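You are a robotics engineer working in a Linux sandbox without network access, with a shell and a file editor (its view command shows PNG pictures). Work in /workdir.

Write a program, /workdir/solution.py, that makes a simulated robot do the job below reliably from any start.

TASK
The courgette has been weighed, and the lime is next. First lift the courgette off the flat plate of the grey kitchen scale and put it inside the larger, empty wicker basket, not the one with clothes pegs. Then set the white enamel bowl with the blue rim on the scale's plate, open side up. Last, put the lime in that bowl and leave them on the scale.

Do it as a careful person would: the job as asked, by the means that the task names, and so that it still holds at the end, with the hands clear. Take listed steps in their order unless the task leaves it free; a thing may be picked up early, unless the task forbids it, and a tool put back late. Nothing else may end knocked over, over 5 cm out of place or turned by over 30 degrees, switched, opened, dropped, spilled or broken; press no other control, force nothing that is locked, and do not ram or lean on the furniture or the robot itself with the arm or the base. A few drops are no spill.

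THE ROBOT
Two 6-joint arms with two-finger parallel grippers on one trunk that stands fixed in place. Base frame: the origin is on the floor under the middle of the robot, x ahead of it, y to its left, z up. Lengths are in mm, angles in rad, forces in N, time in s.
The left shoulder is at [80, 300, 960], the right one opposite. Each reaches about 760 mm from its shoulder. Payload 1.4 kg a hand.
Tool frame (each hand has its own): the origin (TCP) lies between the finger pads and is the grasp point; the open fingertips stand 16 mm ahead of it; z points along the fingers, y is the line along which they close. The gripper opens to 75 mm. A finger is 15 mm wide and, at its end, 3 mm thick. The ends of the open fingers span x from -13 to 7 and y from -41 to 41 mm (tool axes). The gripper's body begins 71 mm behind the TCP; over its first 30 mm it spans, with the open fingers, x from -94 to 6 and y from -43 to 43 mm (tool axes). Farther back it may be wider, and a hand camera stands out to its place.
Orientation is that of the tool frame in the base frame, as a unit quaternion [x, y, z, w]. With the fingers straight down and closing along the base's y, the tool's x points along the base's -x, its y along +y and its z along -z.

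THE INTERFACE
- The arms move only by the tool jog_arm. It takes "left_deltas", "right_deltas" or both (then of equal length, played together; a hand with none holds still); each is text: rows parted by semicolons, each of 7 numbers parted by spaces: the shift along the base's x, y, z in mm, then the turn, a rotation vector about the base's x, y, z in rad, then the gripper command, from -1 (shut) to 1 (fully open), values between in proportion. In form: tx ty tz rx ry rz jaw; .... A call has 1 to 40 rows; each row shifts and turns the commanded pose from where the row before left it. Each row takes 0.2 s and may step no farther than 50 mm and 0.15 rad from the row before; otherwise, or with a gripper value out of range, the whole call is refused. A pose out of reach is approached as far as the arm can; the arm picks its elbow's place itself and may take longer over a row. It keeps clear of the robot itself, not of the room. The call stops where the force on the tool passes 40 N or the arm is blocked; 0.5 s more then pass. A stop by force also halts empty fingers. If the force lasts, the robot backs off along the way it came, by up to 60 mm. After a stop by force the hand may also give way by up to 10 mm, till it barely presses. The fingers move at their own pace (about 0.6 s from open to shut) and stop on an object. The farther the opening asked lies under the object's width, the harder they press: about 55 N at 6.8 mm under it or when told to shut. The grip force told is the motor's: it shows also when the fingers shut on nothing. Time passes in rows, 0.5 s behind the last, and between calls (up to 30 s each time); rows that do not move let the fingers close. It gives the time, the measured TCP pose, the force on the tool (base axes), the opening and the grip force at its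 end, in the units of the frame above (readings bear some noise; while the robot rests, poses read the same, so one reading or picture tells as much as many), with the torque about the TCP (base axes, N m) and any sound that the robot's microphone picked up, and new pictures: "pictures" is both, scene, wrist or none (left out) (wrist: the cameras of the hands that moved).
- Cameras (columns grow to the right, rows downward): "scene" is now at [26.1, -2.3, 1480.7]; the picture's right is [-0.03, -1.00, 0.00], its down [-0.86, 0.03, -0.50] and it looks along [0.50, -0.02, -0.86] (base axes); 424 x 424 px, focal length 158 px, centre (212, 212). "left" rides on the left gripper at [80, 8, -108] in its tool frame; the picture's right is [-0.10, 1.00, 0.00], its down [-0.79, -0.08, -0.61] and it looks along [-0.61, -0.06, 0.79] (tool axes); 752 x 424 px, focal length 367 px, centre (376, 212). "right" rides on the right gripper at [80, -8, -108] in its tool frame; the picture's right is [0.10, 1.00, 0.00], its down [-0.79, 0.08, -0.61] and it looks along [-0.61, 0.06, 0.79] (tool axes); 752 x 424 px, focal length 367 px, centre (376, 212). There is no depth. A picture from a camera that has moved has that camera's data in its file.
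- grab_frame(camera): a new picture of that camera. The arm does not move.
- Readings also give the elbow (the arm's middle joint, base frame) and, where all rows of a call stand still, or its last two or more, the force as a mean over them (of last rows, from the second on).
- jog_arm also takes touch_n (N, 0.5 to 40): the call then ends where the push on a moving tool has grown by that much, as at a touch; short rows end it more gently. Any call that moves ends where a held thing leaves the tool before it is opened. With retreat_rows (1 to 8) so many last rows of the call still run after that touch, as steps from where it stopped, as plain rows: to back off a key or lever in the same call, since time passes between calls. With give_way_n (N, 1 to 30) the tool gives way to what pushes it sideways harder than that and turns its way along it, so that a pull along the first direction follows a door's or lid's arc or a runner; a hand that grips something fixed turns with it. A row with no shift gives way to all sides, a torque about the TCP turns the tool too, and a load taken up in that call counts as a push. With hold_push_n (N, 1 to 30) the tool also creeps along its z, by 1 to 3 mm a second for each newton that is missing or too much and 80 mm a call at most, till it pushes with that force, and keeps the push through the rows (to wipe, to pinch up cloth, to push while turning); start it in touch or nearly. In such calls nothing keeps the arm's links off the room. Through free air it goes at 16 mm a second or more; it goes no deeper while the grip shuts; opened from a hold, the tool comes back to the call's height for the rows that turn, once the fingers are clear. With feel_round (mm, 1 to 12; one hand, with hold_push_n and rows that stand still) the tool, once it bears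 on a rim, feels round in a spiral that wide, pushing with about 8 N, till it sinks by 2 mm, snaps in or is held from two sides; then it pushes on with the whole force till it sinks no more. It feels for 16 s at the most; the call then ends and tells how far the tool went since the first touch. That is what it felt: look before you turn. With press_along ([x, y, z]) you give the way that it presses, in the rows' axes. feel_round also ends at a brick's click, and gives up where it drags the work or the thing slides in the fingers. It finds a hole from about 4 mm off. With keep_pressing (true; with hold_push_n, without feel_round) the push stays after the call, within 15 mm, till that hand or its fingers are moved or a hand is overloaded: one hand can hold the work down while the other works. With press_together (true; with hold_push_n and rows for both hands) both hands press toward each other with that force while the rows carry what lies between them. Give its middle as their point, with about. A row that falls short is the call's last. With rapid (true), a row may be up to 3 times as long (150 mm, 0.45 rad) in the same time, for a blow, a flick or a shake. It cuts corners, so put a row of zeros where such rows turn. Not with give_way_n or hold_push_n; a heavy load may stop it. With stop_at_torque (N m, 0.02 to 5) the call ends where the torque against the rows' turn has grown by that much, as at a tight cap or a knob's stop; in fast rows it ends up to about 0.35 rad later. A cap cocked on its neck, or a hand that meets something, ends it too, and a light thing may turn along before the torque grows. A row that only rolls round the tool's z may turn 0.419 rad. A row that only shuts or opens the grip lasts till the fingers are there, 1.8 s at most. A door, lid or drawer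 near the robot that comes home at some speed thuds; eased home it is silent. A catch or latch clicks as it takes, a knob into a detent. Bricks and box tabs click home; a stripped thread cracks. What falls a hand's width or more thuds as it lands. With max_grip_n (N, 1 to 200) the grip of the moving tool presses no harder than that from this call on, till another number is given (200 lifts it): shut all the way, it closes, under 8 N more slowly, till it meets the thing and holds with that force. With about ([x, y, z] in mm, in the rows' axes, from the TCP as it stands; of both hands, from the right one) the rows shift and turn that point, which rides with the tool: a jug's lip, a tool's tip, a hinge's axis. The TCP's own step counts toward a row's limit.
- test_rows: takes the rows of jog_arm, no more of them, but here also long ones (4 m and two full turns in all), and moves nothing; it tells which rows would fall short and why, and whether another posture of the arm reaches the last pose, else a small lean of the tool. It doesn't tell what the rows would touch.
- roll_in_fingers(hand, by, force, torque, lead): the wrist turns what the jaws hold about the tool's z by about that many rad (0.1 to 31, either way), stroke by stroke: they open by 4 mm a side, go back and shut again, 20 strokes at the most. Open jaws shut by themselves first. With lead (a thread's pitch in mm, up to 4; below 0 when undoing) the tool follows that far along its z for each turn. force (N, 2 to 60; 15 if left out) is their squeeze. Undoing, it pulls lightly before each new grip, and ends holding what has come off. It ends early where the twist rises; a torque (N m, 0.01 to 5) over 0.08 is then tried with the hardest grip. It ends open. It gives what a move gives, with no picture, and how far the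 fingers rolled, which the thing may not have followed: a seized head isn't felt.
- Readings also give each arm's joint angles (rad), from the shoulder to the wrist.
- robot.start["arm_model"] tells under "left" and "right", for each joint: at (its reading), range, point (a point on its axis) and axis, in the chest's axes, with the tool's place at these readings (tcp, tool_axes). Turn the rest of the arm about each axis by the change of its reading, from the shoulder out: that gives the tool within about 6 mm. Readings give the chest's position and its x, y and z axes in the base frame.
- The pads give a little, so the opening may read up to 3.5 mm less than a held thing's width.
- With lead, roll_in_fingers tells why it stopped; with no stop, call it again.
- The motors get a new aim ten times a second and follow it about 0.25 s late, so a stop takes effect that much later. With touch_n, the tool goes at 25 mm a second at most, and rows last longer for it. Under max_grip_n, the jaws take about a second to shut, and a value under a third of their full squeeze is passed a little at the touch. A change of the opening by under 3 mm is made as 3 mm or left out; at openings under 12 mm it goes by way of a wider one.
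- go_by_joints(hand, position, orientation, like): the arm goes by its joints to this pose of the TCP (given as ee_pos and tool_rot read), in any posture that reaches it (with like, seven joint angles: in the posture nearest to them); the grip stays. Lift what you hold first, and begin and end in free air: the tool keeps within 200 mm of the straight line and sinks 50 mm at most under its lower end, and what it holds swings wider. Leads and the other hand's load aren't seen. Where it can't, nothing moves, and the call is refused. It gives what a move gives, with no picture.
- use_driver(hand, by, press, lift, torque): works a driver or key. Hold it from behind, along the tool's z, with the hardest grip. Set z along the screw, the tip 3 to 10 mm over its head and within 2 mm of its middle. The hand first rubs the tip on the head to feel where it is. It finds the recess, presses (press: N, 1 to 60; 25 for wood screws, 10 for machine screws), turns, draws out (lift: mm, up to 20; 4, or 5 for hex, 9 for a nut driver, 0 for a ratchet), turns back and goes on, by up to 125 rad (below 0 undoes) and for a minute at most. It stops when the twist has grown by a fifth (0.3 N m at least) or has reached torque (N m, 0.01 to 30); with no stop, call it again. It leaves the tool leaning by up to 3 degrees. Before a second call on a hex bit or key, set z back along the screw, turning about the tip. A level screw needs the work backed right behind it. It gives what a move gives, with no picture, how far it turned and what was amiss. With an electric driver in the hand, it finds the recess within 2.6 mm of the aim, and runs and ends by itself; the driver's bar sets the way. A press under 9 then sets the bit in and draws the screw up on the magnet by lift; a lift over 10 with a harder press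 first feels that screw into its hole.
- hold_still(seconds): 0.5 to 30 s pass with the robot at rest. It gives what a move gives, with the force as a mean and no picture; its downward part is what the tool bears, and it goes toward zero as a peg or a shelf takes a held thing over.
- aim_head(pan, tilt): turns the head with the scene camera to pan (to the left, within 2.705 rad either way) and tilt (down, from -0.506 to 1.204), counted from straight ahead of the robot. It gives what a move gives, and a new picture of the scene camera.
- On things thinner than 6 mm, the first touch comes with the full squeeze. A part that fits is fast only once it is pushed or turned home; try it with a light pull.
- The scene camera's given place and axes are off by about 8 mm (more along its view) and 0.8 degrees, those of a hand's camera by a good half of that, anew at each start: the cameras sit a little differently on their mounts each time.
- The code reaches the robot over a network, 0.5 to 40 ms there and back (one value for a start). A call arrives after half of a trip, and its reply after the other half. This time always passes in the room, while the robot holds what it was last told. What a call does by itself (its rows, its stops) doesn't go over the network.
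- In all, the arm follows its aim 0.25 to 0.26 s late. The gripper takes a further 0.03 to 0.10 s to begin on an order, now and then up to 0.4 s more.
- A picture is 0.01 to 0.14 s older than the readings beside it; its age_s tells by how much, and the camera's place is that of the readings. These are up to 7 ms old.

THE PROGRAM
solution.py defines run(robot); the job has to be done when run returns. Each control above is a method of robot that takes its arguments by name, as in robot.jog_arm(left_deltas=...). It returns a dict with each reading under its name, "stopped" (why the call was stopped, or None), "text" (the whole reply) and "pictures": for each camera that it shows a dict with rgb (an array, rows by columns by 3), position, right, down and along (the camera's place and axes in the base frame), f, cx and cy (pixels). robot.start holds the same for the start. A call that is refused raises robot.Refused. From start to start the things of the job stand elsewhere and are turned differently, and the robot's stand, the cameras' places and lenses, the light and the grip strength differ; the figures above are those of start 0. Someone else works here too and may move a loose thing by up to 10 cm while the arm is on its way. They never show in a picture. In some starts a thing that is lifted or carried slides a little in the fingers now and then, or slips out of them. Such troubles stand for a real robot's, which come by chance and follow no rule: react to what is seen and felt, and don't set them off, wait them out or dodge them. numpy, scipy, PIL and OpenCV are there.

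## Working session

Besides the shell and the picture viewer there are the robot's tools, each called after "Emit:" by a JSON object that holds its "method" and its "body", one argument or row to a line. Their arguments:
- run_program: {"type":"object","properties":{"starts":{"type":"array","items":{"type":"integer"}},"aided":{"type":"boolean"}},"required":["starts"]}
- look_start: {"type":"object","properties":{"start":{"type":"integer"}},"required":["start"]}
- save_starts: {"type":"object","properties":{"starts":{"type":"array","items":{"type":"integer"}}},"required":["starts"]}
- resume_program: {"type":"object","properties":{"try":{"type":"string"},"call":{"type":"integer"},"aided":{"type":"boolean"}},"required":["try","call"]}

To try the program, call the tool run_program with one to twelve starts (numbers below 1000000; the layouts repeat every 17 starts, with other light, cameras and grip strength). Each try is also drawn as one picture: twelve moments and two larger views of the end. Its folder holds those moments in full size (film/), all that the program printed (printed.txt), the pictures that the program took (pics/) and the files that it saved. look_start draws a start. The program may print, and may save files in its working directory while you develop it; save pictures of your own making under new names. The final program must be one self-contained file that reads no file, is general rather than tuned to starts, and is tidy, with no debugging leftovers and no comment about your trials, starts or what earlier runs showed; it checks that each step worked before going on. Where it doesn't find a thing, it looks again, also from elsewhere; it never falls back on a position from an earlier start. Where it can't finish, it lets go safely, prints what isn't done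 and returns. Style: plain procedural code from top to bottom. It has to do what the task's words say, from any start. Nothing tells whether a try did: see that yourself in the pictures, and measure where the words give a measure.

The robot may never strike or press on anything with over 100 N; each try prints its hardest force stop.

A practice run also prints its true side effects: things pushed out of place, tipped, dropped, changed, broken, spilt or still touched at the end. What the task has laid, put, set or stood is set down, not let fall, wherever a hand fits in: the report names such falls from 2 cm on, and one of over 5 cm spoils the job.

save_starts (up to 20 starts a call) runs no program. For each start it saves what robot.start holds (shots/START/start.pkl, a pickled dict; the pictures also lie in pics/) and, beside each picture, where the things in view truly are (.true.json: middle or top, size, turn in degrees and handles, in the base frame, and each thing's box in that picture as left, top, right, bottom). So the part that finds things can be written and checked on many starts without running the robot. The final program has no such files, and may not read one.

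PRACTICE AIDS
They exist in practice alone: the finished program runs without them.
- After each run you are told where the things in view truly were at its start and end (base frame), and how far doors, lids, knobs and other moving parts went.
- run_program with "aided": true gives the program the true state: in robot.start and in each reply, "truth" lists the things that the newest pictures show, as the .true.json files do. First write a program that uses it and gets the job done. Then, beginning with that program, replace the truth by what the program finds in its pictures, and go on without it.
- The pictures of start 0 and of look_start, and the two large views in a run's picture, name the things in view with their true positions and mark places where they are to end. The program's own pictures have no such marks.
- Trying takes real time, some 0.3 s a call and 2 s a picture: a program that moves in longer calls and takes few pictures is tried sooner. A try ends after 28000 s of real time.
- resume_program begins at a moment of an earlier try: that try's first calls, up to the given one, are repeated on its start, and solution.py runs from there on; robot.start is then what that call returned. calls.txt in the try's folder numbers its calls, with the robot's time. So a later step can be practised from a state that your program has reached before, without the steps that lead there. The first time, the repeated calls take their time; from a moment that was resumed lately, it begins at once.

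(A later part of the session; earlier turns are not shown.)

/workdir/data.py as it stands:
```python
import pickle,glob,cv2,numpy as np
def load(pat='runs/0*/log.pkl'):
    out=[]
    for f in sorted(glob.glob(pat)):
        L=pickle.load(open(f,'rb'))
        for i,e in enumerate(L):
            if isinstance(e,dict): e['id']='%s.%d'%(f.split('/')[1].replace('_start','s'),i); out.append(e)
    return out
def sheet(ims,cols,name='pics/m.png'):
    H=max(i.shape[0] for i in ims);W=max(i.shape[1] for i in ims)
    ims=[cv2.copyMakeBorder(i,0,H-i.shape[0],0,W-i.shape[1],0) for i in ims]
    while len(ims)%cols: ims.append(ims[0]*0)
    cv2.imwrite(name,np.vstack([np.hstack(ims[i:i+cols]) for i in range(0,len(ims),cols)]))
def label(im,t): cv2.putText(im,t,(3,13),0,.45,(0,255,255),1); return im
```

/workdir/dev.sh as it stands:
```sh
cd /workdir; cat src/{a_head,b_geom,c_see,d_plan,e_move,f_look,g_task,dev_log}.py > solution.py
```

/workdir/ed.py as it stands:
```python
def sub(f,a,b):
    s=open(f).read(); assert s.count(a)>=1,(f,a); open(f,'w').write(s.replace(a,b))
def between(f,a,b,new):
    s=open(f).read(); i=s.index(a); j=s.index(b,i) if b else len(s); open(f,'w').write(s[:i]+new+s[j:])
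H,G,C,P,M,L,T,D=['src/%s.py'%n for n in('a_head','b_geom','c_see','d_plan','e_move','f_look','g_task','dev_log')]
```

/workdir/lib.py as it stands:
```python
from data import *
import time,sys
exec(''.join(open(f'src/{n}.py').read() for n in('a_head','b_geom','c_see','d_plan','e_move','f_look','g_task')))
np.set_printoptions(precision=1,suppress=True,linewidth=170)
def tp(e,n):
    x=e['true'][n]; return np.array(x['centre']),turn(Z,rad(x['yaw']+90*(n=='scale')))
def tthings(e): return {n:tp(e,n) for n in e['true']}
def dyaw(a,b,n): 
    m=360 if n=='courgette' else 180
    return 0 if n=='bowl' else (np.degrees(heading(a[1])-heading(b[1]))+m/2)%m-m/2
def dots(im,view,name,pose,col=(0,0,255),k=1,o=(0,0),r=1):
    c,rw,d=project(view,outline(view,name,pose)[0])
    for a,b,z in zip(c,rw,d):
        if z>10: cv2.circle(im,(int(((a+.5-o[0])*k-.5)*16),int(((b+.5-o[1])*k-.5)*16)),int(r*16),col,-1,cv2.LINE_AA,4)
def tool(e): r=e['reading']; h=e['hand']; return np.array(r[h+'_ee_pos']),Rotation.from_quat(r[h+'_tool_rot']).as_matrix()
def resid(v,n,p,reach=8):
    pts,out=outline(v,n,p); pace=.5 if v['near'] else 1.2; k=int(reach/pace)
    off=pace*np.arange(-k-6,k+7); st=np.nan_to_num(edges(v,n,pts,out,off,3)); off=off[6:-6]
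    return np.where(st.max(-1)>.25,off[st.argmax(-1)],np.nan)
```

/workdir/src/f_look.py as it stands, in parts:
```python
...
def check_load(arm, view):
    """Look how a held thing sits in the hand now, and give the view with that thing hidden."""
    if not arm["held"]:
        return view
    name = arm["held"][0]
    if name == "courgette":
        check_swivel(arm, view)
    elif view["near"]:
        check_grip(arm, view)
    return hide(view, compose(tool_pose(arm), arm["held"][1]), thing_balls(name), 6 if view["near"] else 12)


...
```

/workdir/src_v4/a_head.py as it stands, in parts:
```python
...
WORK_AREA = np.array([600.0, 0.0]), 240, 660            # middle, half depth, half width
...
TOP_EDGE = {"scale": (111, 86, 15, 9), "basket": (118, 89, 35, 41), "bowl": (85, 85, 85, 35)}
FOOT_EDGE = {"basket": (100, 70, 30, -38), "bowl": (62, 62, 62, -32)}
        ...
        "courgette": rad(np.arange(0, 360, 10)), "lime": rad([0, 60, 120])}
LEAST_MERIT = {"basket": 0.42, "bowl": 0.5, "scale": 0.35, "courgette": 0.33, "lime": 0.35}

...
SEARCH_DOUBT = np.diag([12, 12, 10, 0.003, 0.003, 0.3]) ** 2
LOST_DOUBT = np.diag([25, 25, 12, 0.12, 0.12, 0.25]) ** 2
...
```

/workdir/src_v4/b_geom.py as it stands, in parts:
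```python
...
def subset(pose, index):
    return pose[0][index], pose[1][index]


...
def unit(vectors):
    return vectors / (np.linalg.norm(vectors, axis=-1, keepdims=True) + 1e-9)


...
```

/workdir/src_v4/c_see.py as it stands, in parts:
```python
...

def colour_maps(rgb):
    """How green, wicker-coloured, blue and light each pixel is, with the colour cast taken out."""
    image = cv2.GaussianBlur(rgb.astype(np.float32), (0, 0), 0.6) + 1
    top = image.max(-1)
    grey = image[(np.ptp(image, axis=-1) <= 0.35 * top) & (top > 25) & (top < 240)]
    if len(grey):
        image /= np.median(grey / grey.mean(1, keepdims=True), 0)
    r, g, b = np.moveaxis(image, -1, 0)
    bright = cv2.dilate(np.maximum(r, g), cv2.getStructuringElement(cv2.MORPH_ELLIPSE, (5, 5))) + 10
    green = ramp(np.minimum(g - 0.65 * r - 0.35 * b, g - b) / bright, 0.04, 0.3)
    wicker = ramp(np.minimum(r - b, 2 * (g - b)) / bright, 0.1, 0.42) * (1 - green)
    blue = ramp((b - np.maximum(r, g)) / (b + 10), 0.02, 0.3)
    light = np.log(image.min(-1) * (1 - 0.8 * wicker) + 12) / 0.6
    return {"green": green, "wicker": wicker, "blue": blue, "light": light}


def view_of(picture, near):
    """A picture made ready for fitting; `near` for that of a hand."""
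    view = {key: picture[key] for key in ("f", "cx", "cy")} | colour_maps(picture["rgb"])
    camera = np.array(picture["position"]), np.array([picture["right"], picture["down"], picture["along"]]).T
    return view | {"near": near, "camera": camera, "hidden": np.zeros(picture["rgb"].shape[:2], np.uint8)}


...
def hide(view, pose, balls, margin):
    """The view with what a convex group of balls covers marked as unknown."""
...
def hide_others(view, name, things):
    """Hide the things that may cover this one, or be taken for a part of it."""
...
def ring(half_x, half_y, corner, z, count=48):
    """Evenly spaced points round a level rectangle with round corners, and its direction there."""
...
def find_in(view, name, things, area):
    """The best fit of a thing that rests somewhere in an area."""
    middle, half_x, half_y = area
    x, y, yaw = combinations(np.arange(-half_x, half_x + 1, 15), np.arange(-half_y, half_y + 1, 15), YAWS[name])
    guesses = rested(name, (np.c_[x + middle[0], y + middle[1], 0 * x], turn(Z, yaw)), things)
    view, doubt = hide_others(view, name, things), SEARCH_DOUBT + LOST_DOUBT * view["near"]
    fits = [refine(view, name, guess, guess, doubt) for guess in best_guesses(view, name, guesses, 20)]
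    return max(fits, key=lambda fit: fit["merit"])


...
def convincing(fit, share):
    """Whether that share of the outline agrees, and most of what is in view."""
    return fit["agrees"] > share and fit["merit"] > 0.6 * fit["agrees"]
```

```bash
cd /workdir && sed -n '13,75p' runs/021*/log.txt | cut -c1-170; grep -c . runs/021*/log.txt; grep -n "=== move\|SURVEY\|LOOKED" runs/021*/log.txt | cut -c1-150
```

```text
=== move courgette
  plan left courgette inf
  plan right courgette 48.2 [672 -266 1006] tilt 55 lean -22 slant  52
106.1 r travel<go_over 16 [558 -290 1120] lag [0 2 5] op 74.5 0 co[685 -262 1000] y67 t140 
    near head ba[-12 7 3] y91 t0 agr 0.51 mer 0.41
    near hand sc[-5 2 0] y-0 t0 agr 0.00 mer 0.00
    near hand ba[-8 -5 1] y92 t1 agr 0.49 mer 0.45
    hand True bias [-3 -2 2 10 12 -24] ba[-7 1 0] bo[4 5 0] sc[-5 0 0] co[-7 5 5] li[0 3 0]
  plan right courgette 58.2 [671 -264 1008] tilt 38 lean  22 slant -32
110.0 r travel<line_up 4 [630 -282 1072] lag [0 3 5] op 74.5 0 co[685 -262 1000] y67 t140 
    near head co[-6 -5 5] y64 t34 agr 0.57 mer 0.51
    near hand sc[-5 0 0] y-0 t0 agr 0.00 mer 0.00
    near hand co[-8 -8 1] y66 t34 agr 0.55 mer 0.50
    hand True bias [-1 -2 2 10 12 -25] ba[-7 2 0] bo[3 6 0] sc[-5 2 0] co[-7 -2 4] li[-1 5 0]
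  follow [671 -271 1008] tilt 38 lean  22 slant -32
113.2 r slide<line_up 4 [646 -284 1044] lag [-1 1 8] op 74.5 0 co[685 -262 1000] y67 t140 
    near head co[-6 -5 4] y65 t34 agr 0.44 mer 0.39
    head says moved co[34 32 22]
    near hand sc[-5 2 0] y-0 t0 agr 0.00 mer 0.00
    near hand co[10 61 29] y144 t45 agr 0.10 mer 0.08
    hand False bias [-1 -2 2 10 12 -25] ba[-7 2 0] bo[3 6 0] sc[-5 2 0] co[34 32 22] li[-1 5 0]
  plan right courgette inf
  follow None
119.5 r travel<park 19 [149 -625 1088] lag [-1 0 -1] op 74.5 0 co[685 -262 1000] y67 t140 
130.1 r travel<go_over 24 [559 -323 1130] lag [-2 -1 4] op 74.5 0 co[685 -262 1000] y67 t140 
    near hand sc[-8 3 -1] y0 t0 agr 0.46 mer 0.43
    near hand ba[-5 8 -1] y92 t0 agr 0.48 mer 0.45
    hand True bias [-2 -3 1 13 10 -28] ba[-8 5 0] bo[2 6 0] sc[-6 2 0] co[-8 -2 4] li[-2 4 0]
136.1 r travel<park 24 [151 -627 1087] lag [1 -2 -2] op 74.5 0 co[685 -262 1000] y67 t140 
    LOOKED co[-8 6 4] agr 0.50 mer 0.49 co[685 -262 1000] y67 t140
SURVEY ba[-8 5 0] bo[2 6 0] sc[-6 2 0] co[-8 6 4] li[-2 4 0]
    true co[685 -262 1000] y67 t140 ba[633 -338 965] y92 t0 bo[597 398 961] y40 t0 li[569 199 948] y-1 t0 sc[590 19 934] y-90 t0
=== move courgette
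  plan left courgette inf
  plan right courgette 51.6 [670 -265 1006] tilt 55 lean -22 slant  52
141.7 r travel<go_over 16 [555 -289 1119] lag [-2 2 4] op 74.5 0 co[685 -262 1000] y67 t140 
    near head ba[-12 7 3] y91 t0 agr 0.50 mer 0.40
    near hand sc[-6 2 0] y-0 t0 agr 0.00 mer 0.00
    near hand ba[-8 -3 0] y91 t1 agr 0.49 mer 0.44
    hand True bias [-2 -3 3 10 13 -27] ba[-7 2 0] bo[2 6 0] sc[-6 2 0] co[-8 6 4] li[-2 3 0]
  plan right courgette 57.6 [669 -266 1006] tilt 57 lean -25 slant  53
150.1 r travel<line_up 26 [622 -308 1053] lag [-2 1 5] op 74.5 0 co[685 -262 1000] y67 t140 
    near head co[-8 -3 5] y64 t34 agr 0.58 mer 0.51
    near hand sc[-4 3 4] y0 t1 agr 0.28 mer 0.02
    near hand co[6 27 16] y64 t33 agr 0.72 mer 0.67
    hand True bias [-4 -3 4 11 13 -26] ba[-8 1 0] bo[2 4 0] sc[-6 0 0] co[1 16 7] li[-2 2 0]
  plan right courgette 52.7 [692 -233 1018] tilt 57 lean -15 slant  55
  follow [692 -233 1018] tilt 57 lean -15 slant  55
154.3 r travel<line_up 5 [638 -264 1050] lag [0 0 -8] op 74.5 0 co[685 -262 1000] y67 t140 
    near head co[-8 -5 6] y65 t34 agr 0.44 mer 0.39
    head says moved co[-6 -6 4]
    near hand sc[-4 3 7] y-0 t0 agr 0.35 mer 0.24
    near hand co[6 18 13] y62 t34 agr 0.56 mer 0.50
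    hand True bias [-9 -2 8 9 14 -20] ba[-6 0 0] bo[3 5 0] sc[-4 0 0] co[-3 -2 4] li[0 3 0]
  plan right courgette 52.1 [675 -272 1005] tilt 55 lean -22 slant  52
  follow [675 -272 1005] tilt 55 lean -22 slant  52
159.4 r slide<line_up 9 [647 -292 1042] lag [-2 2 4] op 74.5 0 co[685 -262 1000] y67 t140 
160.5 r settle<line_up 3 [649 -294 1032] lag [-1 2 7] op 74.5 0 co[685 -262 1000] y67 t140 
    near head co[-3 -6 4] y65 t34 agr 0.48 mer 0.43
    head says moved co[39 33 23]
    near hand sc[-4 7 21] y0 t0 agr 0.08 mer -0.12
    near hand co[69 10 -11] y142 t41 agr 0.14 mer -0.12
    hand False bias [-9 -2 8 9 14 -20] ba[-6 0 0] bo[3 5 0] sc[-4 0 0] co[39 33 23] li[0 3 0]
247
10:    LOOKED co[-7 5 5] agr 0.50 mer 0.49 co[685 -262 1000] y67 t140
11:SURVEY ba[-7 4 0] bo[3 6 0] sc[-5 2 0] co[-7 5 5] li[0 5 0]
13:=== move courgette
42:    LOOKED co[-8 6 4] agr 0.50 mer 0.49 co[685 -262 1000] y67 t140
43:SURVEY ba[-8 5 0] bo[2 6 0] sc[-6 2 0] co[-8 6 4] li[-2 4 0]
45:=== move courgette
84:    LOOKED co[-6 1 4] agr 0.55 mer 0.53 co[685 -262 1000] y67 t140
85:SURVEY ba[-6 1 0] bo[3 3 0] sc[-4 -1 0] co[-6 1 4] li[0 2 0]
87:=== move courgette
147:    LOOKED co[0 4 -6] agr 0.75 mer 0.66 co[654 -350 960] y74 t139
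148:SURVEY ba[-8 0 0] bo[2 0 0] sc[-6 -3 0] co[0 4 -6] li[-2 -1 0]
150:=== move bowl
194:SURVEY ba[-4 -4 0] bo[5 -6 0] sc[-3 -7 0] co[0 3 -6] li[2 -6 0]
196:=== move lime
246:SURVEY ba[-5 -5 0] bo[4 -8 0] sc[-4 -8 0] co[0 2 -6] li[-9 -7 1]
```

```bash
cd /workdir && cat show.py | head -40; python - <<'E'
import pickle,numpy as np
L=pickle.load(open('runs/021_start2005/log.pkl','rb'))
for i,e in enumerate(L[:22]):
    print(i,e['kind'],e['who'],[(f['kind'],f['name'][:2],np.round(f['fit']['pose'][0]).astype(int).tolist(),round(f['fit']['agrees'],2),round(f['fit']['merit'],2)) for f in e['fits'] if f['name']=='courgette'])
E
```

```text
from lib import *
def draw(e,k=1.0):
    near=e['kind']=='close'; v=view_of(e['pic'],near)
    im=e['pic']['rgb'][...,::-1].copy(); o=(0,0)
    h=np.unpackbits(e['fits'][-1]['hidden'])[:im.shape[0]*im.shape[1]].reshape(im.shape[:2]).astype(np.uint8) if e['fits'] else np.zeros(im.shape[:2],np.uint8)
    if not near: o=(40,130); im=im[130:330,40:394]; h=h[130:330,40:394]; k=2.12*k
    im=cv2.resize(im,None,fx=k,fy=k,interpolation=cv2.INTER_CUBIC); h=cv2.resize(h,im.shape[1::-1],interpolation=cv2.INTER_NEAREST)
    cv2.drawContours(im,cv2.findContours(h,cv2.RETR_LIST,cv2.CHAIN_APPROX_NONE)[0],-1,(255,120,0),1)
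    t=''
    for f in e['fits']:
        v['camera']=f['camera']
        if f['who']=='check_grip': dots(im,v,f['name'],f['args'][0],(0,255,255),k,o,1.5)
        dots(im,v,f['name'],f['fit']['pose'],(0,0,255) if f['who']!='check_grip' else (255,0,255),k,o,2 if near else 1)
        t+=' %s %.2f'%(f['name'][:2],f['fit']['merit'])
    return label(im,e['id']+t)
if __name__=='__main__':
    ims=[]
    if sys.argv[1]=='grip':
        for e in load(sys.argv[3]):
            if any(f['who']=='check_grip' and f['name']==sys.argv[2] for f in e['fits']): ims.append(draw(e,.56))
        sheet(ims[:12],3)
    else:
        for a in sys.argv[1:]:
            r,s,i=a.replace('s','.').split('.'); ims.append(draw(load(f'runs/{r}_start{s}/log.pkl')[int(i)],0.85))
        sheet(ims,2)
0 head survey [('any', 'co', [680, -265, 1002], np.float64(0.76), np.float64(0.69))]
1 close check_from_hand []
2 close look_into_basket [('any', 'co', [673, -261, 1012], np.float64(0.5), np.float64(0.49))]
3 head check_from_head []
4 close check_from_hand []
5 head check_from_head [('near', 'co', [679, -267, 1005], np.float64(0.57), np.float64(0.51)), ('any', 'co', [746, -235, 1007], np.float64(0.69), np.float64(0.57))]
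6 close check_from_hand [('near', 'co', [677, -270, 1001], np.float64(0.55), np.float64(0.5))]
7 head check_from_head [('near', 'co', [679, -267, 1004], np.float64(0.44), np.float64(0.39)), ('any', 'co', [719, -230, 1022], np.float64(0.6), np.float64(0.55))]
8 close check_from_hand [('near', 'co', [695, -201, 1029], np.float64(0.1), np.float64(0.08))]
9 head survey [('any', 'co', [680, -266, 1003], np.float64(0.73), np.float64(0.65))]
10 close check_from_hand []
11 close look_into_basket [('any', 'co', [675, -258, 1007], np.float64(0.5), np.float64(0.49))]
12 head check_from_head []
13 close check_from_hand []
14 head check_from_head [('near', 'co', [677, -265, 1005], np.float64(0.58), np.float64(0.51)), ('any', 'co', [745, -233, 1008], np.float64(0.69), np.float64(0.57))]
15 close check_from_hand [('near', 'co', [691, -235, 1016], np.float64(0.72), np.float64(0.67))]
16 head check_from_head [('near', 'co', [677, -267, 1006], np.float64(0.44), np.float64(0.39)), ('any', 'co', [675, -267, 1007], np.float64(0.44), np.float64(0.39))]
17 close check_from_hand [('near', 'co', [691, -244, 1013], np.float64(0.56), np.float64(0.5))]
18 head check_from_head [('near', 'co', [682, -268, 1004], np.float64(0.48), np.float64(0.43)), ('any', 'co', [724, -229, 1023], np.float64(0.65), np.float64(0.6))]
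19 close check_from_hand [('near', 'co', [754, -252, 989], np.float64(0.14), np.float64(-0.12))]
20 head survey [('any', 'co', [680, -267, 1004], np.float64(0.73), np.float64(0.66))]
21 close check_from_hand []
```

```bash
cd /workdir && python show.py 021s2005.5 021s2005.7 021s2005.15 021s2005.18
```

```text
(no output)
```

View /workdir/pics/m.png

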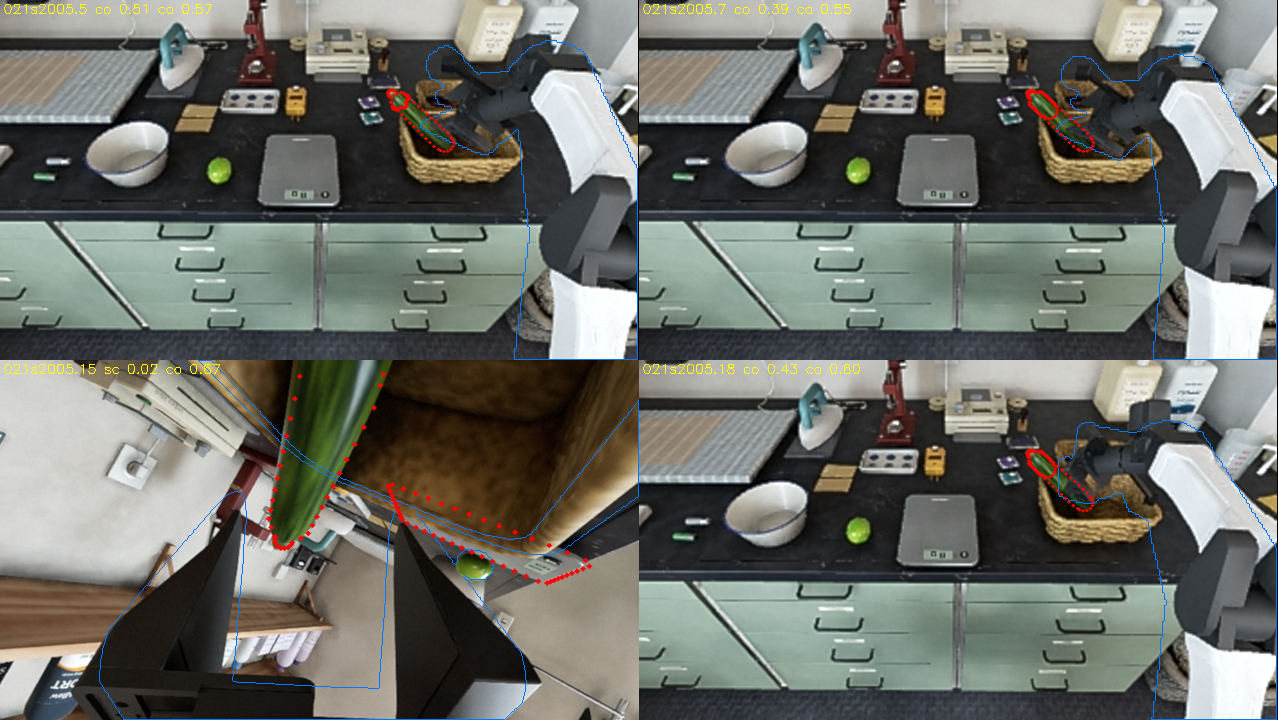

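```bash
cd /workdir && python - <<'E'
from ed import *
sub(C,'''    view, doubt = hide_others(view, name, things), SEARCH_DOUBT + LOST_DOUBT * view["near"]
''','''    if name == "courgette":
        # Seen end-on, it would fit any small green patch.
        rays = unit(guesses[0] - view["camera"][0])
        guesses = subset(guesses, abs((rays * guesses[1][..., 0]).sum(-1)) < 0.88)
    view, doubt = hide_others(view, name, things), SEARCH_DOUBT + LOST_DOUBT * view["near"]
''')
E
bash dev.sh; cat lib.py | head -30; python - <<'E'
from lib import *
L=load('runs/021_start2005/log.pkl')
for i,e in enumerate(L):
    for f in e['fits']:
        if f['kind']=='any' and f['name']=='courgette' and i<32:
            v=view_of(e['pic'],e['kind']=='close'); v['camera']=f['camera']
            im=e['pic']['rgb']
            v['hidden']=np.unpackbits(f['hidden'])[:im.shape[0]*im.shape[1]].reshape(im.shape[:2]).astype(np.uint8)
            r=find_in(v,'courgette',*f['args'])
            print(i,e['who'],'old',f['fit']['pose'][0].round(),'%.2f'%f['fit']['merit'],'new',r['pose'][0].round(),'%.2f'%r['merit'])
E
```

```text
from data import *
import time,sys
exec(''.join(open(f'src/{n}.py').read() for n in('a_head','b_geom','c_see','d_plan','e_move','f_look','g_task')))
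np.set_printoptions(precision=1,suppress=True,linewidth=170)
def tp(e,n):
    x=e['true'][n]; return np.array(x['centre']),turn(Z,rad(x['yaw']+90*(n=='scale')))
def tthings(e): return {n:tp(e,n) for n in e['true']}
def dyaw(a,b,n): 
    m=360 if n=='courgette' else 180
    return 0 if n=='bowl' else (np.degrees(heading(a[1])-heading(b[1]))+m/2)%m-m/2
def dots(im,view,name,pose,col=(0,0,255),k=1,o=(0,0),r=1):
    c,rw,d=project(view,outline(view,name,pose)[0])
    for a,b,z in zip(c,rw,d):
        if z>10: cv2.circle(im,(int(((a+.5-o[0])*k-.5)*16),int(((b+.5-o[1])*k-.5)*16)),int(r*16),col,-1,cv2.LINE_AA,4)
def tool(e): r=e['reading']; h=e['hand']; return np.array(r[h+'_ee_pos']),Rotation.from_quat(r[h+'_tool_rot']).as_matrix()
def resid(v,n,p,reach=8):
    pts,out=outline(v,n,p); pace=.5 if v['near'] else 1.2; k=int(reach/pace)
    off=pace*np.arange(-k-6,k+7); st=np.nan_to_num(edges(v,n,pts,out,off,3)); off=off[6:-6]
    return np.where(st.max(-1)>.25,off[st.argmax(-1)],np.nan)
0 survey old [ 680. -265. 1002.] 0.69 new [ 680. -265. 1002.] 0.69
2 look_into_basket old [ 673. -261. 1012.] 0.49 new [ 673. -261. 1012.] 0.49
5 check_from_head old [ 746. -235. 1007.] 0.57 new [ 680. -268. 1004.] 0.51
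7 check_from_head old [ 719. -230. 1022.] 0.55 new [ 717. -231. 1022.] 0.47
9 survey old [ 680. -266. 1003.] 0.65 new [ 680. -266. 1003.] 0.65
11 look_into_basket old [ 675. -258. 1007.] 0.49 new [ 675. -258. 1007.] 0.49
14 check_from_head old [ 745. -233. 1008.] 0.57 new [ 680. -266. 1003.] 0.51
16 check_from_head old [ 675. -267. 1007.] 0.39 new [ 675. -267. 1007.] 0.39
18 check_from_head old [ 724. -229. 1023.] 0.60 new [ 682. -268. 1004.] 0.43
20 survey old [ 680. -267. 1004.] 0.66 new [ 680. -267. 1004.] 0.66
22 look_into_basket old [ 677. -262. 1007.] 0.53 new [ 677. -262. 1007.] 0.53
25 check_from_head old [ 730. -234. 1017.] 0.60 new [ 680. -268. 1004.] 0.52
27 check_from_head old [ 617. -277.  998.] 0.24 new [ 617. -277.  998.] 0.24
29 check_from_head old [ 619. -311.  995.] 0.18 new [ 676. -263. 1005.] 0.18
```

Emit:
{"method": "resume_program", "body": {
  "try": "017_start2005",
  "call": 42,
  "aided": true
}}

```text
start 2005: the program ran to its end; ended at 316 s after 133 calls; force stops 0; side effects: none; picture: runs/022_start2005/film.png
truly, at the start (base frame, mm): courgette middle [600.0, 19.0, 966.0], turned -90.0 degrees; mending basket middle [613.0, -306.0, 965.0], turned 104.0 degrees; enamel bowl middle [597.0, 398.0, 961.0], turned 40.0 degrees; kitchen scale pan top [608.0, 19.0, 943.0], turned -90.0 degrees; lime middle [569.0, 199.0, 948.0], turned -1.0 degrees; kitchen scale middle [590.0, 19.0, 934.0], turned -90.0 degrees; card laundry ticket middle [760.0, 310.0, 925.0], turned -90.0 degrees; cells drawer middle [767.0, 295.0, 772.0], slid to 0.0 (shut 0.0, open 460.0); pegs drawer middle [767.0, -360.0, 772.0], slid to 0.2 (shut 0.0, open 460.0); laundry pod middle [784.0, -170.0, 933.0], turned -76.0 degrees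; card laundry ticket middle [820.0, 310.0, 925.0], turned -95.0 degrees
truly, at the end (base frame, mm): courgette middle [631.0, -350.0, 955.0], turned 61.0 degrees; mending basket middle [634.0, -337.0, 965.0], turned 92.0 degrees; enamel bowl middle [615.0, 28.0, 979.0], turned 29.0 degrees; kitchen scale pan top [608.0, 19.0, 943.0], turned -90.0 degrees; lime middle [638.0, 24.0, 970.0], turned -19.0 degrees
truly, parts that move: cells drawer slides from 0 (shut) to 460 (open) mm: 0 at the start, 0 to 0 on the way, 0 at the end; pegs drawer slides from 0 (shut) to 460 (open) mm: 0.2 at the start, 0.2 to 0.2 on the way, 0.2 at the end; peg leg ck turns from 0 (shut) to 17 (open) degrees: -0 at the start, -0 to -0 on the way, -0 at the end; kitchen scale tare button slides from 0 (shut) to 2 (open) mm: -0 at the start, -0 to -0 on the way, -0 at the end; peg leg cl turns from 0 (shut) to 17 (open) degrees: -0 at the start, -0 to -0 on the way, -0 at the end; peg leg cn turns from 0 (shut) to 17 (open) degrees: -0 at the start, -0 to -0 on the way, -0 at the end; label printer print button slides from 0 (shut) to 3 (open) mm: -0 at the start, -0 to -0 on the way, -0 at the end; moisture meter switch turns from 0 (shut) to 36 (open) degrees: -0 at the start, -0 to -0 on the way, -0 at the end
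```

```bash
cd /workdir && timeout 550 python t_scene.py 'runs/01[236]*/log.pkl' 2>&1 | tail -15 | cut -c1-200; grep -n "=== move\|SURVEY\|LOOKED\|says\|lower" runs/022*/log.txt | cut -c1-150
```

```text
013s40.0 missing {'basket': np.float64(0.3377403020111307), 'bowl': np.float64(0.9958079268292683), 'scale': np.float64(0.8195214255002763), 'courgette': np.float64(0.7745335768163257), 'lime': np.flo
013s40.1 missing {'basket': np.float64(0.1816547432149318), 'bowl': np.float64(0.993140243902439), 'scale': np.float64(0.7998167963140546), 'courgette': np.float64(0.9061607382813732), 'lime': np.floa
013s40.12 missing {'basket': np.float64(0.4134790336256976), 'bowl': np.float64(0.9958079268292683), 'scale': np.float64(0.9927591463414636), 'courgette': np.float64(0.12316390151421464), 'lime': np.f
013s40.13 missing {'basket': np.float64(0.14372918750782257), 'bowl': np.float64(0.9927591463414633), 'scale': np.float64(0.9872234096052304), 'courgette': np.float64(0.009972520564675458), 'lime': np
basket 49 mean [-0.23  0.56  0.68  0.74] sd [1.49 1.68 1.01 0.14] lowest [0.43 0.44 0.48 0.54]
bowl 24 mean [ 1.98 -0.09  0.    0.99] sd [2.87 1.61 0.   0.01] lowest [0.97 0.97 0.98 0.98]
bowl* 25 mean [7.57 0.05 0.   0.98] sd [2.41 0.81 0.   0.03] lowest [0.89 0.9  0.97 0.97]
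courgette 12 mean [-1.36  2.48 -2.45  0.8 ] sd [1.23 1.22 0.88 0.1 ] lowest [0.61 0.7  0.71 0.73]
courgette* 37 mean [-36.45   5.72  -7.6    0.52] sd [21.84 13.36 37.16  0.09] lowest [0.35 0.36 0.36 0.37]
lime 37 mean [ 0.31  0.07 -6.8   0.93] sd [ 1.48  1.31 11.31  0.07] lowest [0.79 0.79 0.79 0.81]
lime* 12 mean [-0.03 -0.24  5.91  0.86] sd [ 0.8   1.53 25.84  0.12] lowest [0.65 0.71 0.71 0.81]
scale 24 mean [-0.35 -0.56  0.24  0.9 ] sd [0.63 0.44 0.47 0.09] lowest [0.77 0.78 0.8  0.81]
scale* 25 mean [-0.76 -0.43  0.31  0.61] sd [1.03 0.57 0.68 0.03] lowest [0.54 0.55 0.58 0.58]
10:    LOOKED co[-7 4 5] agr 0.50 mer 0.49 co[685 -262 1000] y67 t140
11:SURVEY ba[-7 4 0] bo[3 6 0] sc[-5 2 0] co[-7 4 5] li[0 4 0]
13:=== move courgette
31:    head says None co[2 13 7]
39:    head says None co[5 16 8]
57:    LOOKED co[-8 -9 2] agr 0.51 mer 0.50 co[689 -244 1013] y81 t134
58:SURVEY ba[-5 -3 0] bo[7 3 0] sc[-2 -2 0] co[-8 -9 2] li[2 1 0]
60:=== move courgette
78:    head says moved co[11 -21 -9]
98:  lower to [634 -335 960] tilt 31 lean -25 slant  19 thing at [630 -340 963] held err co[9 19 -5]
99:190.6 r lift<lower 11 [633 -336 1001] lag [-9 0 -6] op 38.5 19 co[621 -360 1012] y62 t170 
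100:192.5 r lift<lower 7 [639 -332 965] lag [-5 4 -4] op 38.5 19 co[627 -355 978] y61 t165 
101:193.6 r lift<lower 3 [638 -332 954] lag [-6 4 -8] op 38.5 18 co[627 -354 967] y62 t164 
102:  lowered -6 held err co[7 16 -9] co[627 -354 967] y62 t164 ba[634 -337 965] y92 t0
111:    LOOKED co[-2 -12 -1] agr 0.69 mer 0.54 co[631 -350 955] y61 t171
112:SURVEY ba[-6 -6 0] bo[10 1 0] sc[0 -4 0] co[-2 -12 -1] li[5 -1 0]
114:=== move bowl
148:  lower to [538 11 985] tilt 24 lean -24 slant  -2 thing at [611 13 982] held err bo[-4 -10 10]
149:252.3 l lift<lower 3 [535 12 997] lag [-11 4 -7] op 7.8 33 bo[611 24 985] y33 t7 
150:253.4 l lift<lower 3 [537 11 997] lag [-9 3 1] op 7.8 33 bo[614 23 986] y33 t8 
151:254.6 l lift<lower 3 [541 10 996] lag [-6 1 8] op 7.8 33 bo[617 21 986] y33 t8 
152:255.7 l lift<lower 3 [542 8 996] lag [-4 0 15] op 7.8 33 bo[619 21 986] y33 t9 
153:  lowered 11 held err bo[-4 -11 9] bo[619 21 986] y33 t9 sc[590 19 934] y-90 t0
158:SURVEY ba[-3 -7 0] bo[9 -7 0] sc[0 -7 0] co[-1 -12 -1] li[6 -7 0]
160:=== move lime
195:  lower to [631 15 975] tilt 54 lean   0 slant  54 thing at [630 10 978] held err li[-3 -11 -5]
196:303.4 l lift<lower 3 [630 15 991] lag [-2 2 1] op 44.6 15 li[631 23 999] y-11 t27 
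197:304.5 l lift<lower 3 [629 15 981] lag [-3 3 3] op 44.6 14 li[631 22 990] y-11 t26 
198:305.4 l lift<lower 2 [631 14 972] lag [-2 1 1] op 44.6 15 li[633 21 980] y-11 t26 
199:306.3 l lift<lower 2 [631 14 970] lag [-1 1 2] op 44.6 15 li[633 21 978] y-11 t25 
200:  lowered -5 held err li[-3 -11 -4] li[633 21 978] y-11 t25 bo[621 19 979] y32 t0
204:SURVEY ba[-3 -6 0] bo[6 -8 0] sc[-2 -8 0] co[-2 -11 -1] li[-3 -7 1]
```

```bash
cd /workdir && cat t_scene.py | head -30; head -12 runs/013_start40/log.txt | cut -c1-170; python show.py 013s40.0 013s40.1 013s40.2 013s40.12
```

```text
from lib import *
import lib
D=[e for e in load(sys.argv[1] if len(sys.argv)>1 else 'runs/0*/log.pkl') if (e['kind']=='survey' or (e.get('who')=='survey' and e['kind']=='head')) and not (e['id'].startswith('009s21') and int(e['id'].split('.')[1])>14) and not e['id'].startswith('011s34')]
from multiprocessing import Pool
cv2.setNumThreads(1)
_f=find_in
def find_in(v,n,th,area):
    f=_f(v,n,th,area); M.setdefault(n,f['merit']); return f
lib.find_in=find_in
def one(e):
    global M
    v=view_of(e['pic'],False); T=tthings(e); th={}; M={}
    find_missing(new_belief(),v,th,{})
    if len(th)<5: print(e['id'],'missing',M); return None
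    # take out the camera's error, as told by scale, basket and lime
    A=[];b=[]
    def slope(n):
        ray=th[n][0]-v['camera'][0]; ax=v['camera'][1]; m=np.c_[ax,np.cross(ax.T,ray).T]; return (m-np.outer(ray/ray[2],m[2]))[:2]
    for n in ('scale','basket','lime'): A.append(slope(n)); b.append((T[n][0]-th[n][0])[:2])
    A=np.vstack(A); b=np.concatenate(b); h=MOUNT_DOUBT@A.T@np.linalg.solve(A@MOUNT_DOUBT@A.T+9*np.eye(6),b)
    out={}
    for n in th:
        d=(th[n][0]-T[n][0])[:2]+slope(n)@h; u=unit((th[n][0]-v['camera'][0])[:2])
        k=n+('*' if (n in GOAL and lies_over(T[n][0],GOAL[n],T[GOAL[n]])) or (n=='scale' and lies_over(T['bowl'][0],n,T[n])) else '')
        out[k]=np.r_[d@u,u[0]*d[1]-u[1]*d[0],dyaw(th[n],T[n],'lime' if n=='courgette' else n),M[n]]
    return out
with Pool(2) as P: R=[r for r in P.map(one,D) if r]
np.set_printoptions(precision=2)
for n in sorted({k for r in R for k in r}):
    A=np.array([r[n] for r in R if n in r]); print(n,len(A),'mean',A.mean(0),'sd',A.std(0),'lowest',np.sort(A[:,3])[:4])
  1.8 l clear_view<run 6 [366 299 1000] lag [-1 0 -5] op 75.0 0  
  3.1 l clear_view<run 4 [348 299 1069] lag [1 0 -6] op 75.0 0  
  6.0 l travel<park 12 [152 624 1087] lag [1 -1 -2] op 75.0 0  
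  8.5 r clear_view<run 6 [367 -302 1000] lag [-1 1 -5] op 75.0 0  
  9.9 r clear_view<run 4 [349 -302 1073] lag [1 0 -2] op 75.0 0  
 12.8 r travel<park 12 [151 -625 1089] lag [1 0 0] op 75.0 0  
    any head ba[10 -10 1] y45 t0 agr 0.56 mer 0.34
    any head ba[53 -3 -3] y70 t0 agr 0.25 mer 0.18
    any head ba[0 -12 7] y45 t0 agr 0.65 mer 0.48
SURVEY bo[19 -9 0] sc[14 -11 0] co[14 -7 0] li[16 -11 0] ba[7 -18 0]
    true co[600 -124 966] y-90 t0 ba[590 -459 965] y-135 t0 bo[565 230 961] y130 t0 li[501 13 948] y177 t0 sc[590 -124 934] y-90 t0
=== move courgette
```

View /workdir/pics/m.png

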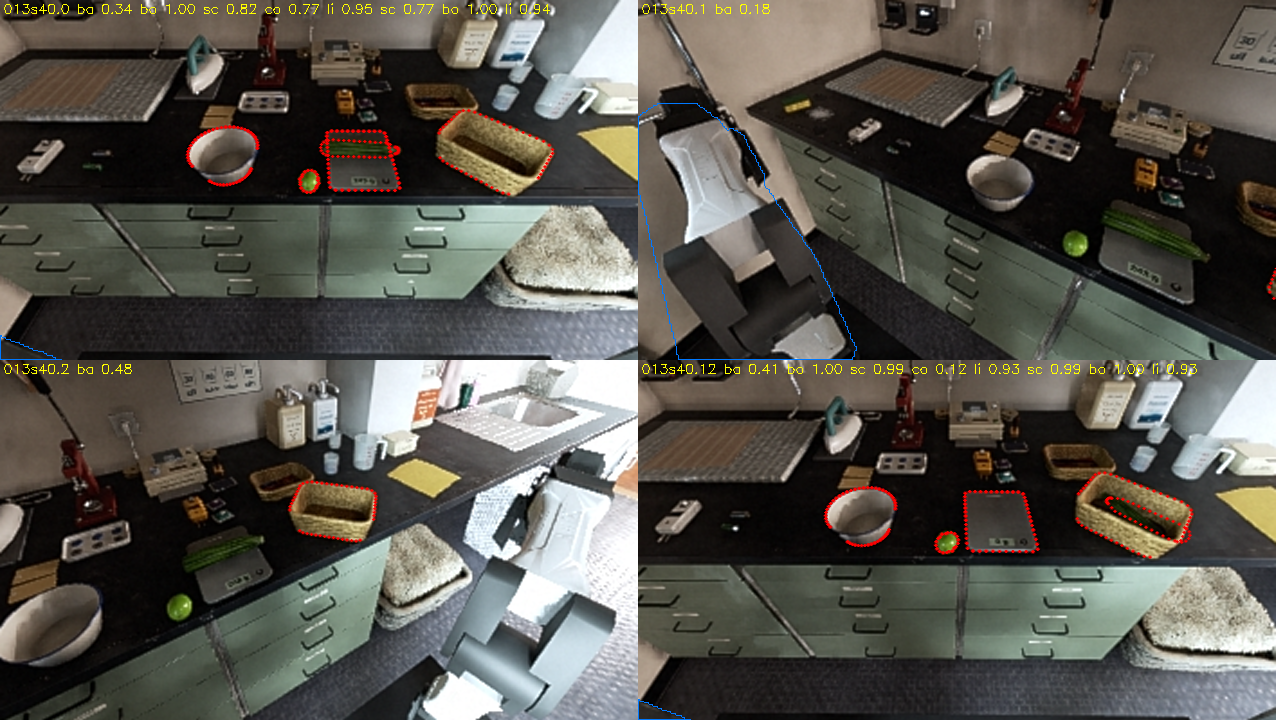

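```bash
cd /workdir && cat > t_bas.py <<'E'
from lib import *
D=[e for e in load('runs/01[234567]*/log.pkl') if e.get('who')=='survey' and e['kind']=='head' and e['id'].endswith('.0')]
R=[]
for e in D:
    f=[f for f in e['fits'] if f['name']=='basket']
    if f: R.append((f[0]['fit']['merit'],e))
R.sort(key=lambda r:r[0])
print(len(R),[(r[1]['id'],round(float(r[0]),2)) for r in R[:12]])
ims=[]
for m,e in R[:4]:
    v=view_of(e['pic'],False)
    c=lambda a:cv2.resize(a[150:270,170:400],None,fx=2,fy=2,interpolation=cv2.INTER_NEAREST)
    g=lambda a:cv2.cvtColor((255*a).astype(np.uint8),cv2.COLOR_GRAY2BGR)
    ims+=[label(c(e['pic']['rgb'][...,::-1].copy()),e['id']+' %.2f'%m),c(g(v['wicker'])),c(g(v['green']))]
sheet(ims,3)
E
python t_bas.py
```

```text
46 [('013s40.0', 0.34), ('014s107.0', 0.55), ('017s2011.0', 0.56), ('017s2007.0', 0.61), ('014s105.0', 0.61), ('015s121.0', 0.64), ('015s114.0', 0.65), ('013s47.0', 0.66), ('013s36.0', 0.67), ('013s39.0', 0.67), ('014s101.0', 0.67), ('014s103.0', 0.67)]
```

View /workdir/pics/m.png

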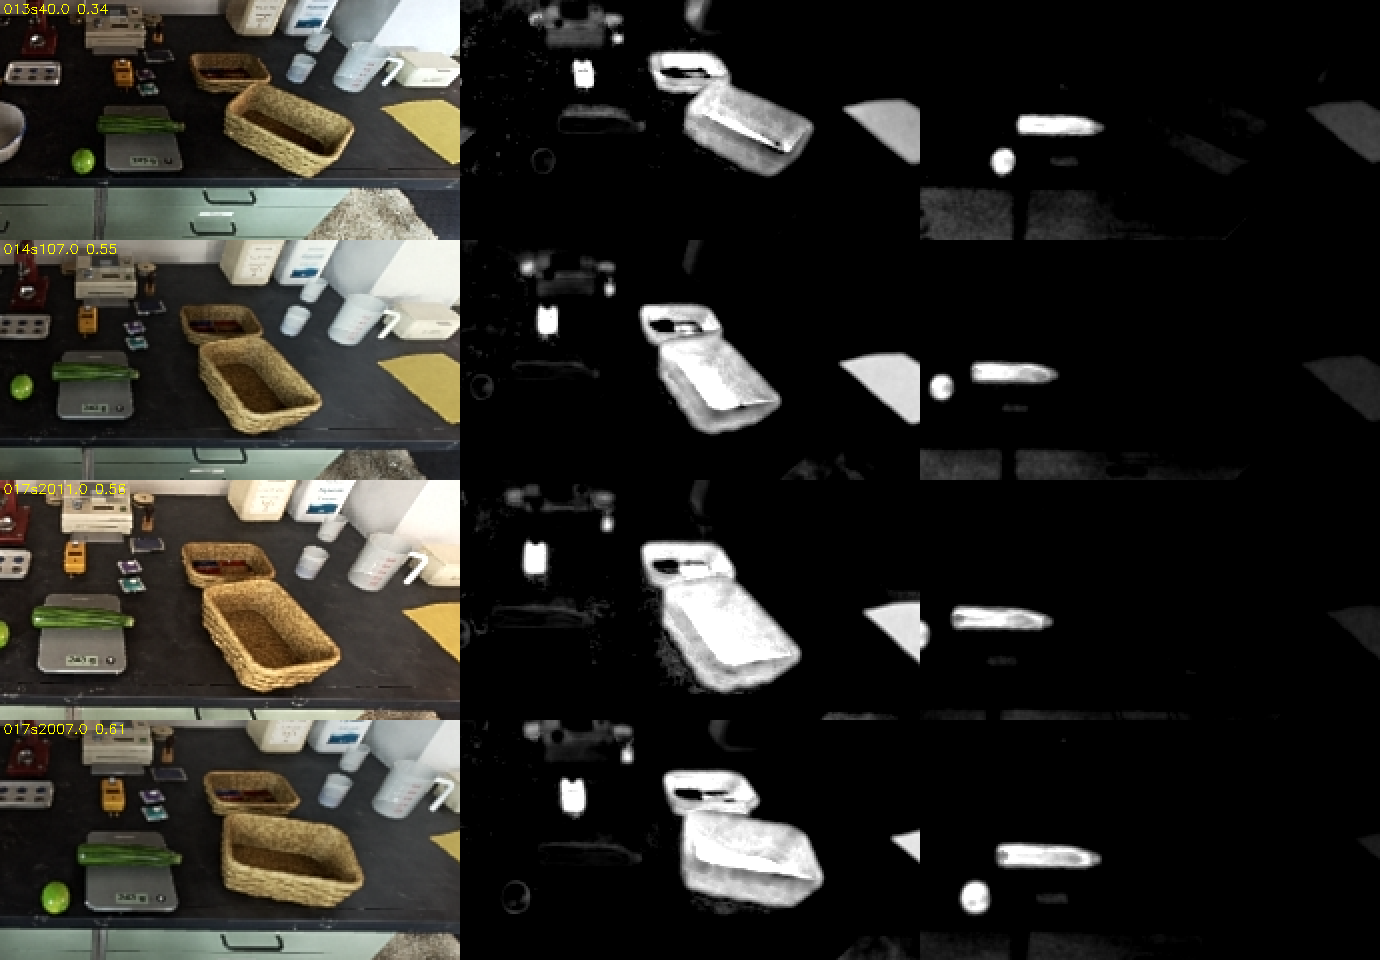

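```bash
cd /workdir && cat > t_bas2.py <<'E'
from lib import *
import lib, inspect
from multiprocessing import Pool
cv2.setNumThreads(1)
src=open('src/c_see.py').read(); src=src[src.index('def colour_maps'):src.index('def view_of')]
D=[e for e in load('runs/01[234567]*/log.pkl') if e.get('who')=='survey' and e['kind']=='head' and e['id'].endswith('.0')]
def one(a):
    i,opt=a; e=D[i]
    exec(src.replace('0.1, 0.42',opt),lib.__dict__)
    v=lib.view_of(e['pic'],False)
    f=lib.find_in(v,'basket',{},WORK_AREA); old=[x for x in e['fits'] if x['name']=='basket'][0]['fit']
    top,foot=[np.c_[ring(*edge['basket'])[0],np.zeros(48)] for edge in (TOP_EDGE,FOOT_EDGE)]
    h=hide(v,f['pose'],np.vstack([top,foot]),15)
    g=lib.find_in(h,'basket',{},WORK_AREA)
    b=lib.find_in(v,'bowl',{},WORK_AREA); s=lib.find_in(v,'scale',{},WORK_AREA)
    ray=f['pose'][0]-v['camera'][0]; r0=old['pose'][0]-v['camera'][0]
    d=(ray/ray[2]-r0/r0[2])*(965-1480)
    return f['merit'],g['merit'],d[0],d[1],b['merit'],s['merit']
np.set_printoptions(precision=2)
for opt in ('0.1, 0.42','0.08, 0.33','0.07, 0.27'):
    with Pool(3) as P: A=np.array(P.map(one,[(i,opt) for i in range(len(D))]))
    print(opt,'true low',np.sort(A[:,0])[:5],'mean %.2f'%A[:,0].mean(),'false high',np.sort(A[:,1])[-4:],'shift',A[:,2:4].mean(0),A[:,2:4].std(0),'bowl',np.sort(A[:,4])[:2],'scale',np.sort(A[:,5])[:2])
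E
nproc; timeout 570 python t_bas2.py
```

```text
2
0.1, 0.42 true low [0.34 0.55 0.56 0.61 0.61] mean 0.76 false high [0.38 0.38 0.38 0.39] shift [0. 0.] [0. 0.] bowl [0.96 0.97] scale [0.75 0.76]
0.08, 0.33 true low [0.66 0.67 0.68 0.69 0.69] mean 0.79 false high [0.4  0.41 0.41 0.42] shift [0.29 0.06] [0.38 0.25] bowl [0.96 0.97] scale [0.76 0.76]
0.07, 0.27 true low [0.64 0.66 0.66 0.67 0.67] mean 0.77 false high [0.41 0.42 0.42 0.42] shift [0.26 0.15] [0.47 0.37] bowl [0.96 0.97] scale [0.75 0.76]
```

```bash
cd /workdir && cat > t_bas3.py <<'E'
from lib import *
import lib
from multiprocessing import Pool
cv2.setNumThreads(1)
src=open('src/c_see.py').read(); src=src[src.index('def colour_maps'):src.index('def view_of')]
D=[(e,f) for e in load('runs/01[34567]*/log.pkl') for f in e['fits'] if f['name']=='basket' and (f['kind']=='near' or (e['who']=='survey' and not e['id'].endswith('.0')))]
def one(a):
    i,opt=a; e,f=D[i]; near=e['kind']=='close'
    exec(src.replace('0.1, 0.42',opt),lib.__dict__)
    v=lib.view_of(e['pic'],near); v['camera']=f['camera']; im=e['pic']['rgb']
    v['hidden']=np.unpackbits(f['hidden'])[:im.shape[0]*im.shape[1]].reshape(im.shape[:2]).astype(np.uint8)
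    r=(lib.find_near if f['kind']=='near' else lib.find_in)(v,'basket',*f['args'])
    k=2 if near else int(f['kind']=='near')
    return k,r['agrees'],r['merit'],convincing(r,.17 if near else .25),*(r['pose'][0]-f['fit']['pose'][0])
np.set_printoptions(precision=2)
for opt in ('0.1, 0.42','0.08, 0.33'):
    with Pool(2) as P: A=np.array(P.map(one,[(i,opt) for i in range(len(D))]))
    for k,n in enumerate(('survey','head near','hand')):
        B=A[A[:,0]==k]; print(opt,n,len(B),'agr %.2f mer %.2f conv %.2f'%tuple(B[:,1:4].mean(0)),'low',np.sort(B[:,2])[:5],'shift',B[:,4:].mean(0),B[:,4:].std(0))
E
timeout 570 python t_bas3.py
```

```text
0.1, 0.42 survey 144 agr 0.82 mer 0.73 conv 0.99 low [0.17 0.18 0.41 0.43 0.44] shift [0. 0. 0.] [0. 0. 0.]
0.1, 0.42 head near 101 agr 0.53 mer 0.49 conv 0.96 low [-0.11  0.01  0.06  0.2   0.23] shift [0. 0. 0.] [0. 0. 0.]
0.1, 0.42 hand 92 agr 0.41 mer 0.38 conv 1.00 low [0.14 0.16 0.17 0.17 0.18] shift [0. 0. 0.] [0. 0. 0.]
0.08, 0.33 survey 144 agr 0.85 mer 0.78 conv 0.99 low [0.2  0.25 0.51 0.51 0.51] shift [-3.15  2.01  3.14] [4.8  2.48 1.91]
0.08, 0.33 head near 101 agr 0.56 mer 0.52 conv 0.97 low [-0.11  0.04  0.07  0.37  0.38] shift [-2.28  2.73  1.67] [2.77 6.95 2.52]
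0.08, 0.33 hand 92 agr 0.40 mer 0.38 conv 1.00 low [0.14 0.16 0.16 0.17 0.18] shift [-0.55  0.05  1.04] [1.06 3.29 2.44]
```

```bash
cd /workdir && python - <<'E'
from ed import *
sub(C,'0.1, 0.42','0.08, 0.33')
sub(H,'LEAST_MERIT = {"basket": 0.42','LEAST_MERIT = {"basket": 0.45')
E
bash dev.sh; cat summ.py | head -30
```

```text
import sys,glob,re
for f in sorted(glob.glob('runs/%s_start*/log.txt'%sys.argv[1])):
    out=[]
    for l in open(f):
        l=l.strip()
        if l.startswith('=== move'): out.append('\n   '+l[9:11]+':')
        elif 'STOP' in l: out.append('STOP(%s %s)'%(l.split()[2].split('<')[0],re.sub(r'stopped in row \d+ \(\w+ hand\): ','',l.split('STOP')[1])[:22].strip()))
        elif l.startswith('SURPRISE'): out.append(l[:11])
        elif l.startswith('head says moved'): out.append('moved-'+l.split()[3][:2])
        elif l.startswith('hand False'): out.append('unseen')
        elif l.startswith('follow None'): out.append('noplan')
        elif 'set_fingers<pick' in l: out.append('op'+l.split(' op ')[1].split()[0])
        elif l.startswith('lowered'): out.append('low'+l.split()[1]+' e'+re.search(r'\[.*?\]',l).group(0)+' z'+re.findall(r'\[(.*?)\]',l)[1].split()[2]+' '+re.search(r' (t\d+)',l).group(1) if len(re.findall(r'\[',l))>1 else 'low'+l.split()[1])
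        elif 'set_fingers<let_go' in l: out.append('rel')
        elif l.startswith('LOOKED'): out.append('L'+''.join(re.findall(r'co(\[.*?\]) agr',l))+l.split('mer')[1].split()[0])
        elif 'Not done' in l: out.append(l)
        elif l.startswith('grip'):
            a,b=[[int(x) for x in g.split()] for g in re.findall(r'(?:in hand|was) \[(.*?)\]',l)]; d=sum((x-y)**2 for x,y in zip(a,b))**.5; t=int(l.split('turned')[1].split()[0])
            if d>13 or t>12: out.append('slid%d/%d'%(d,t))
        elif 'Traceback' in l: out.append('CRASH')
    print(f.split('/')[1],*out)
```

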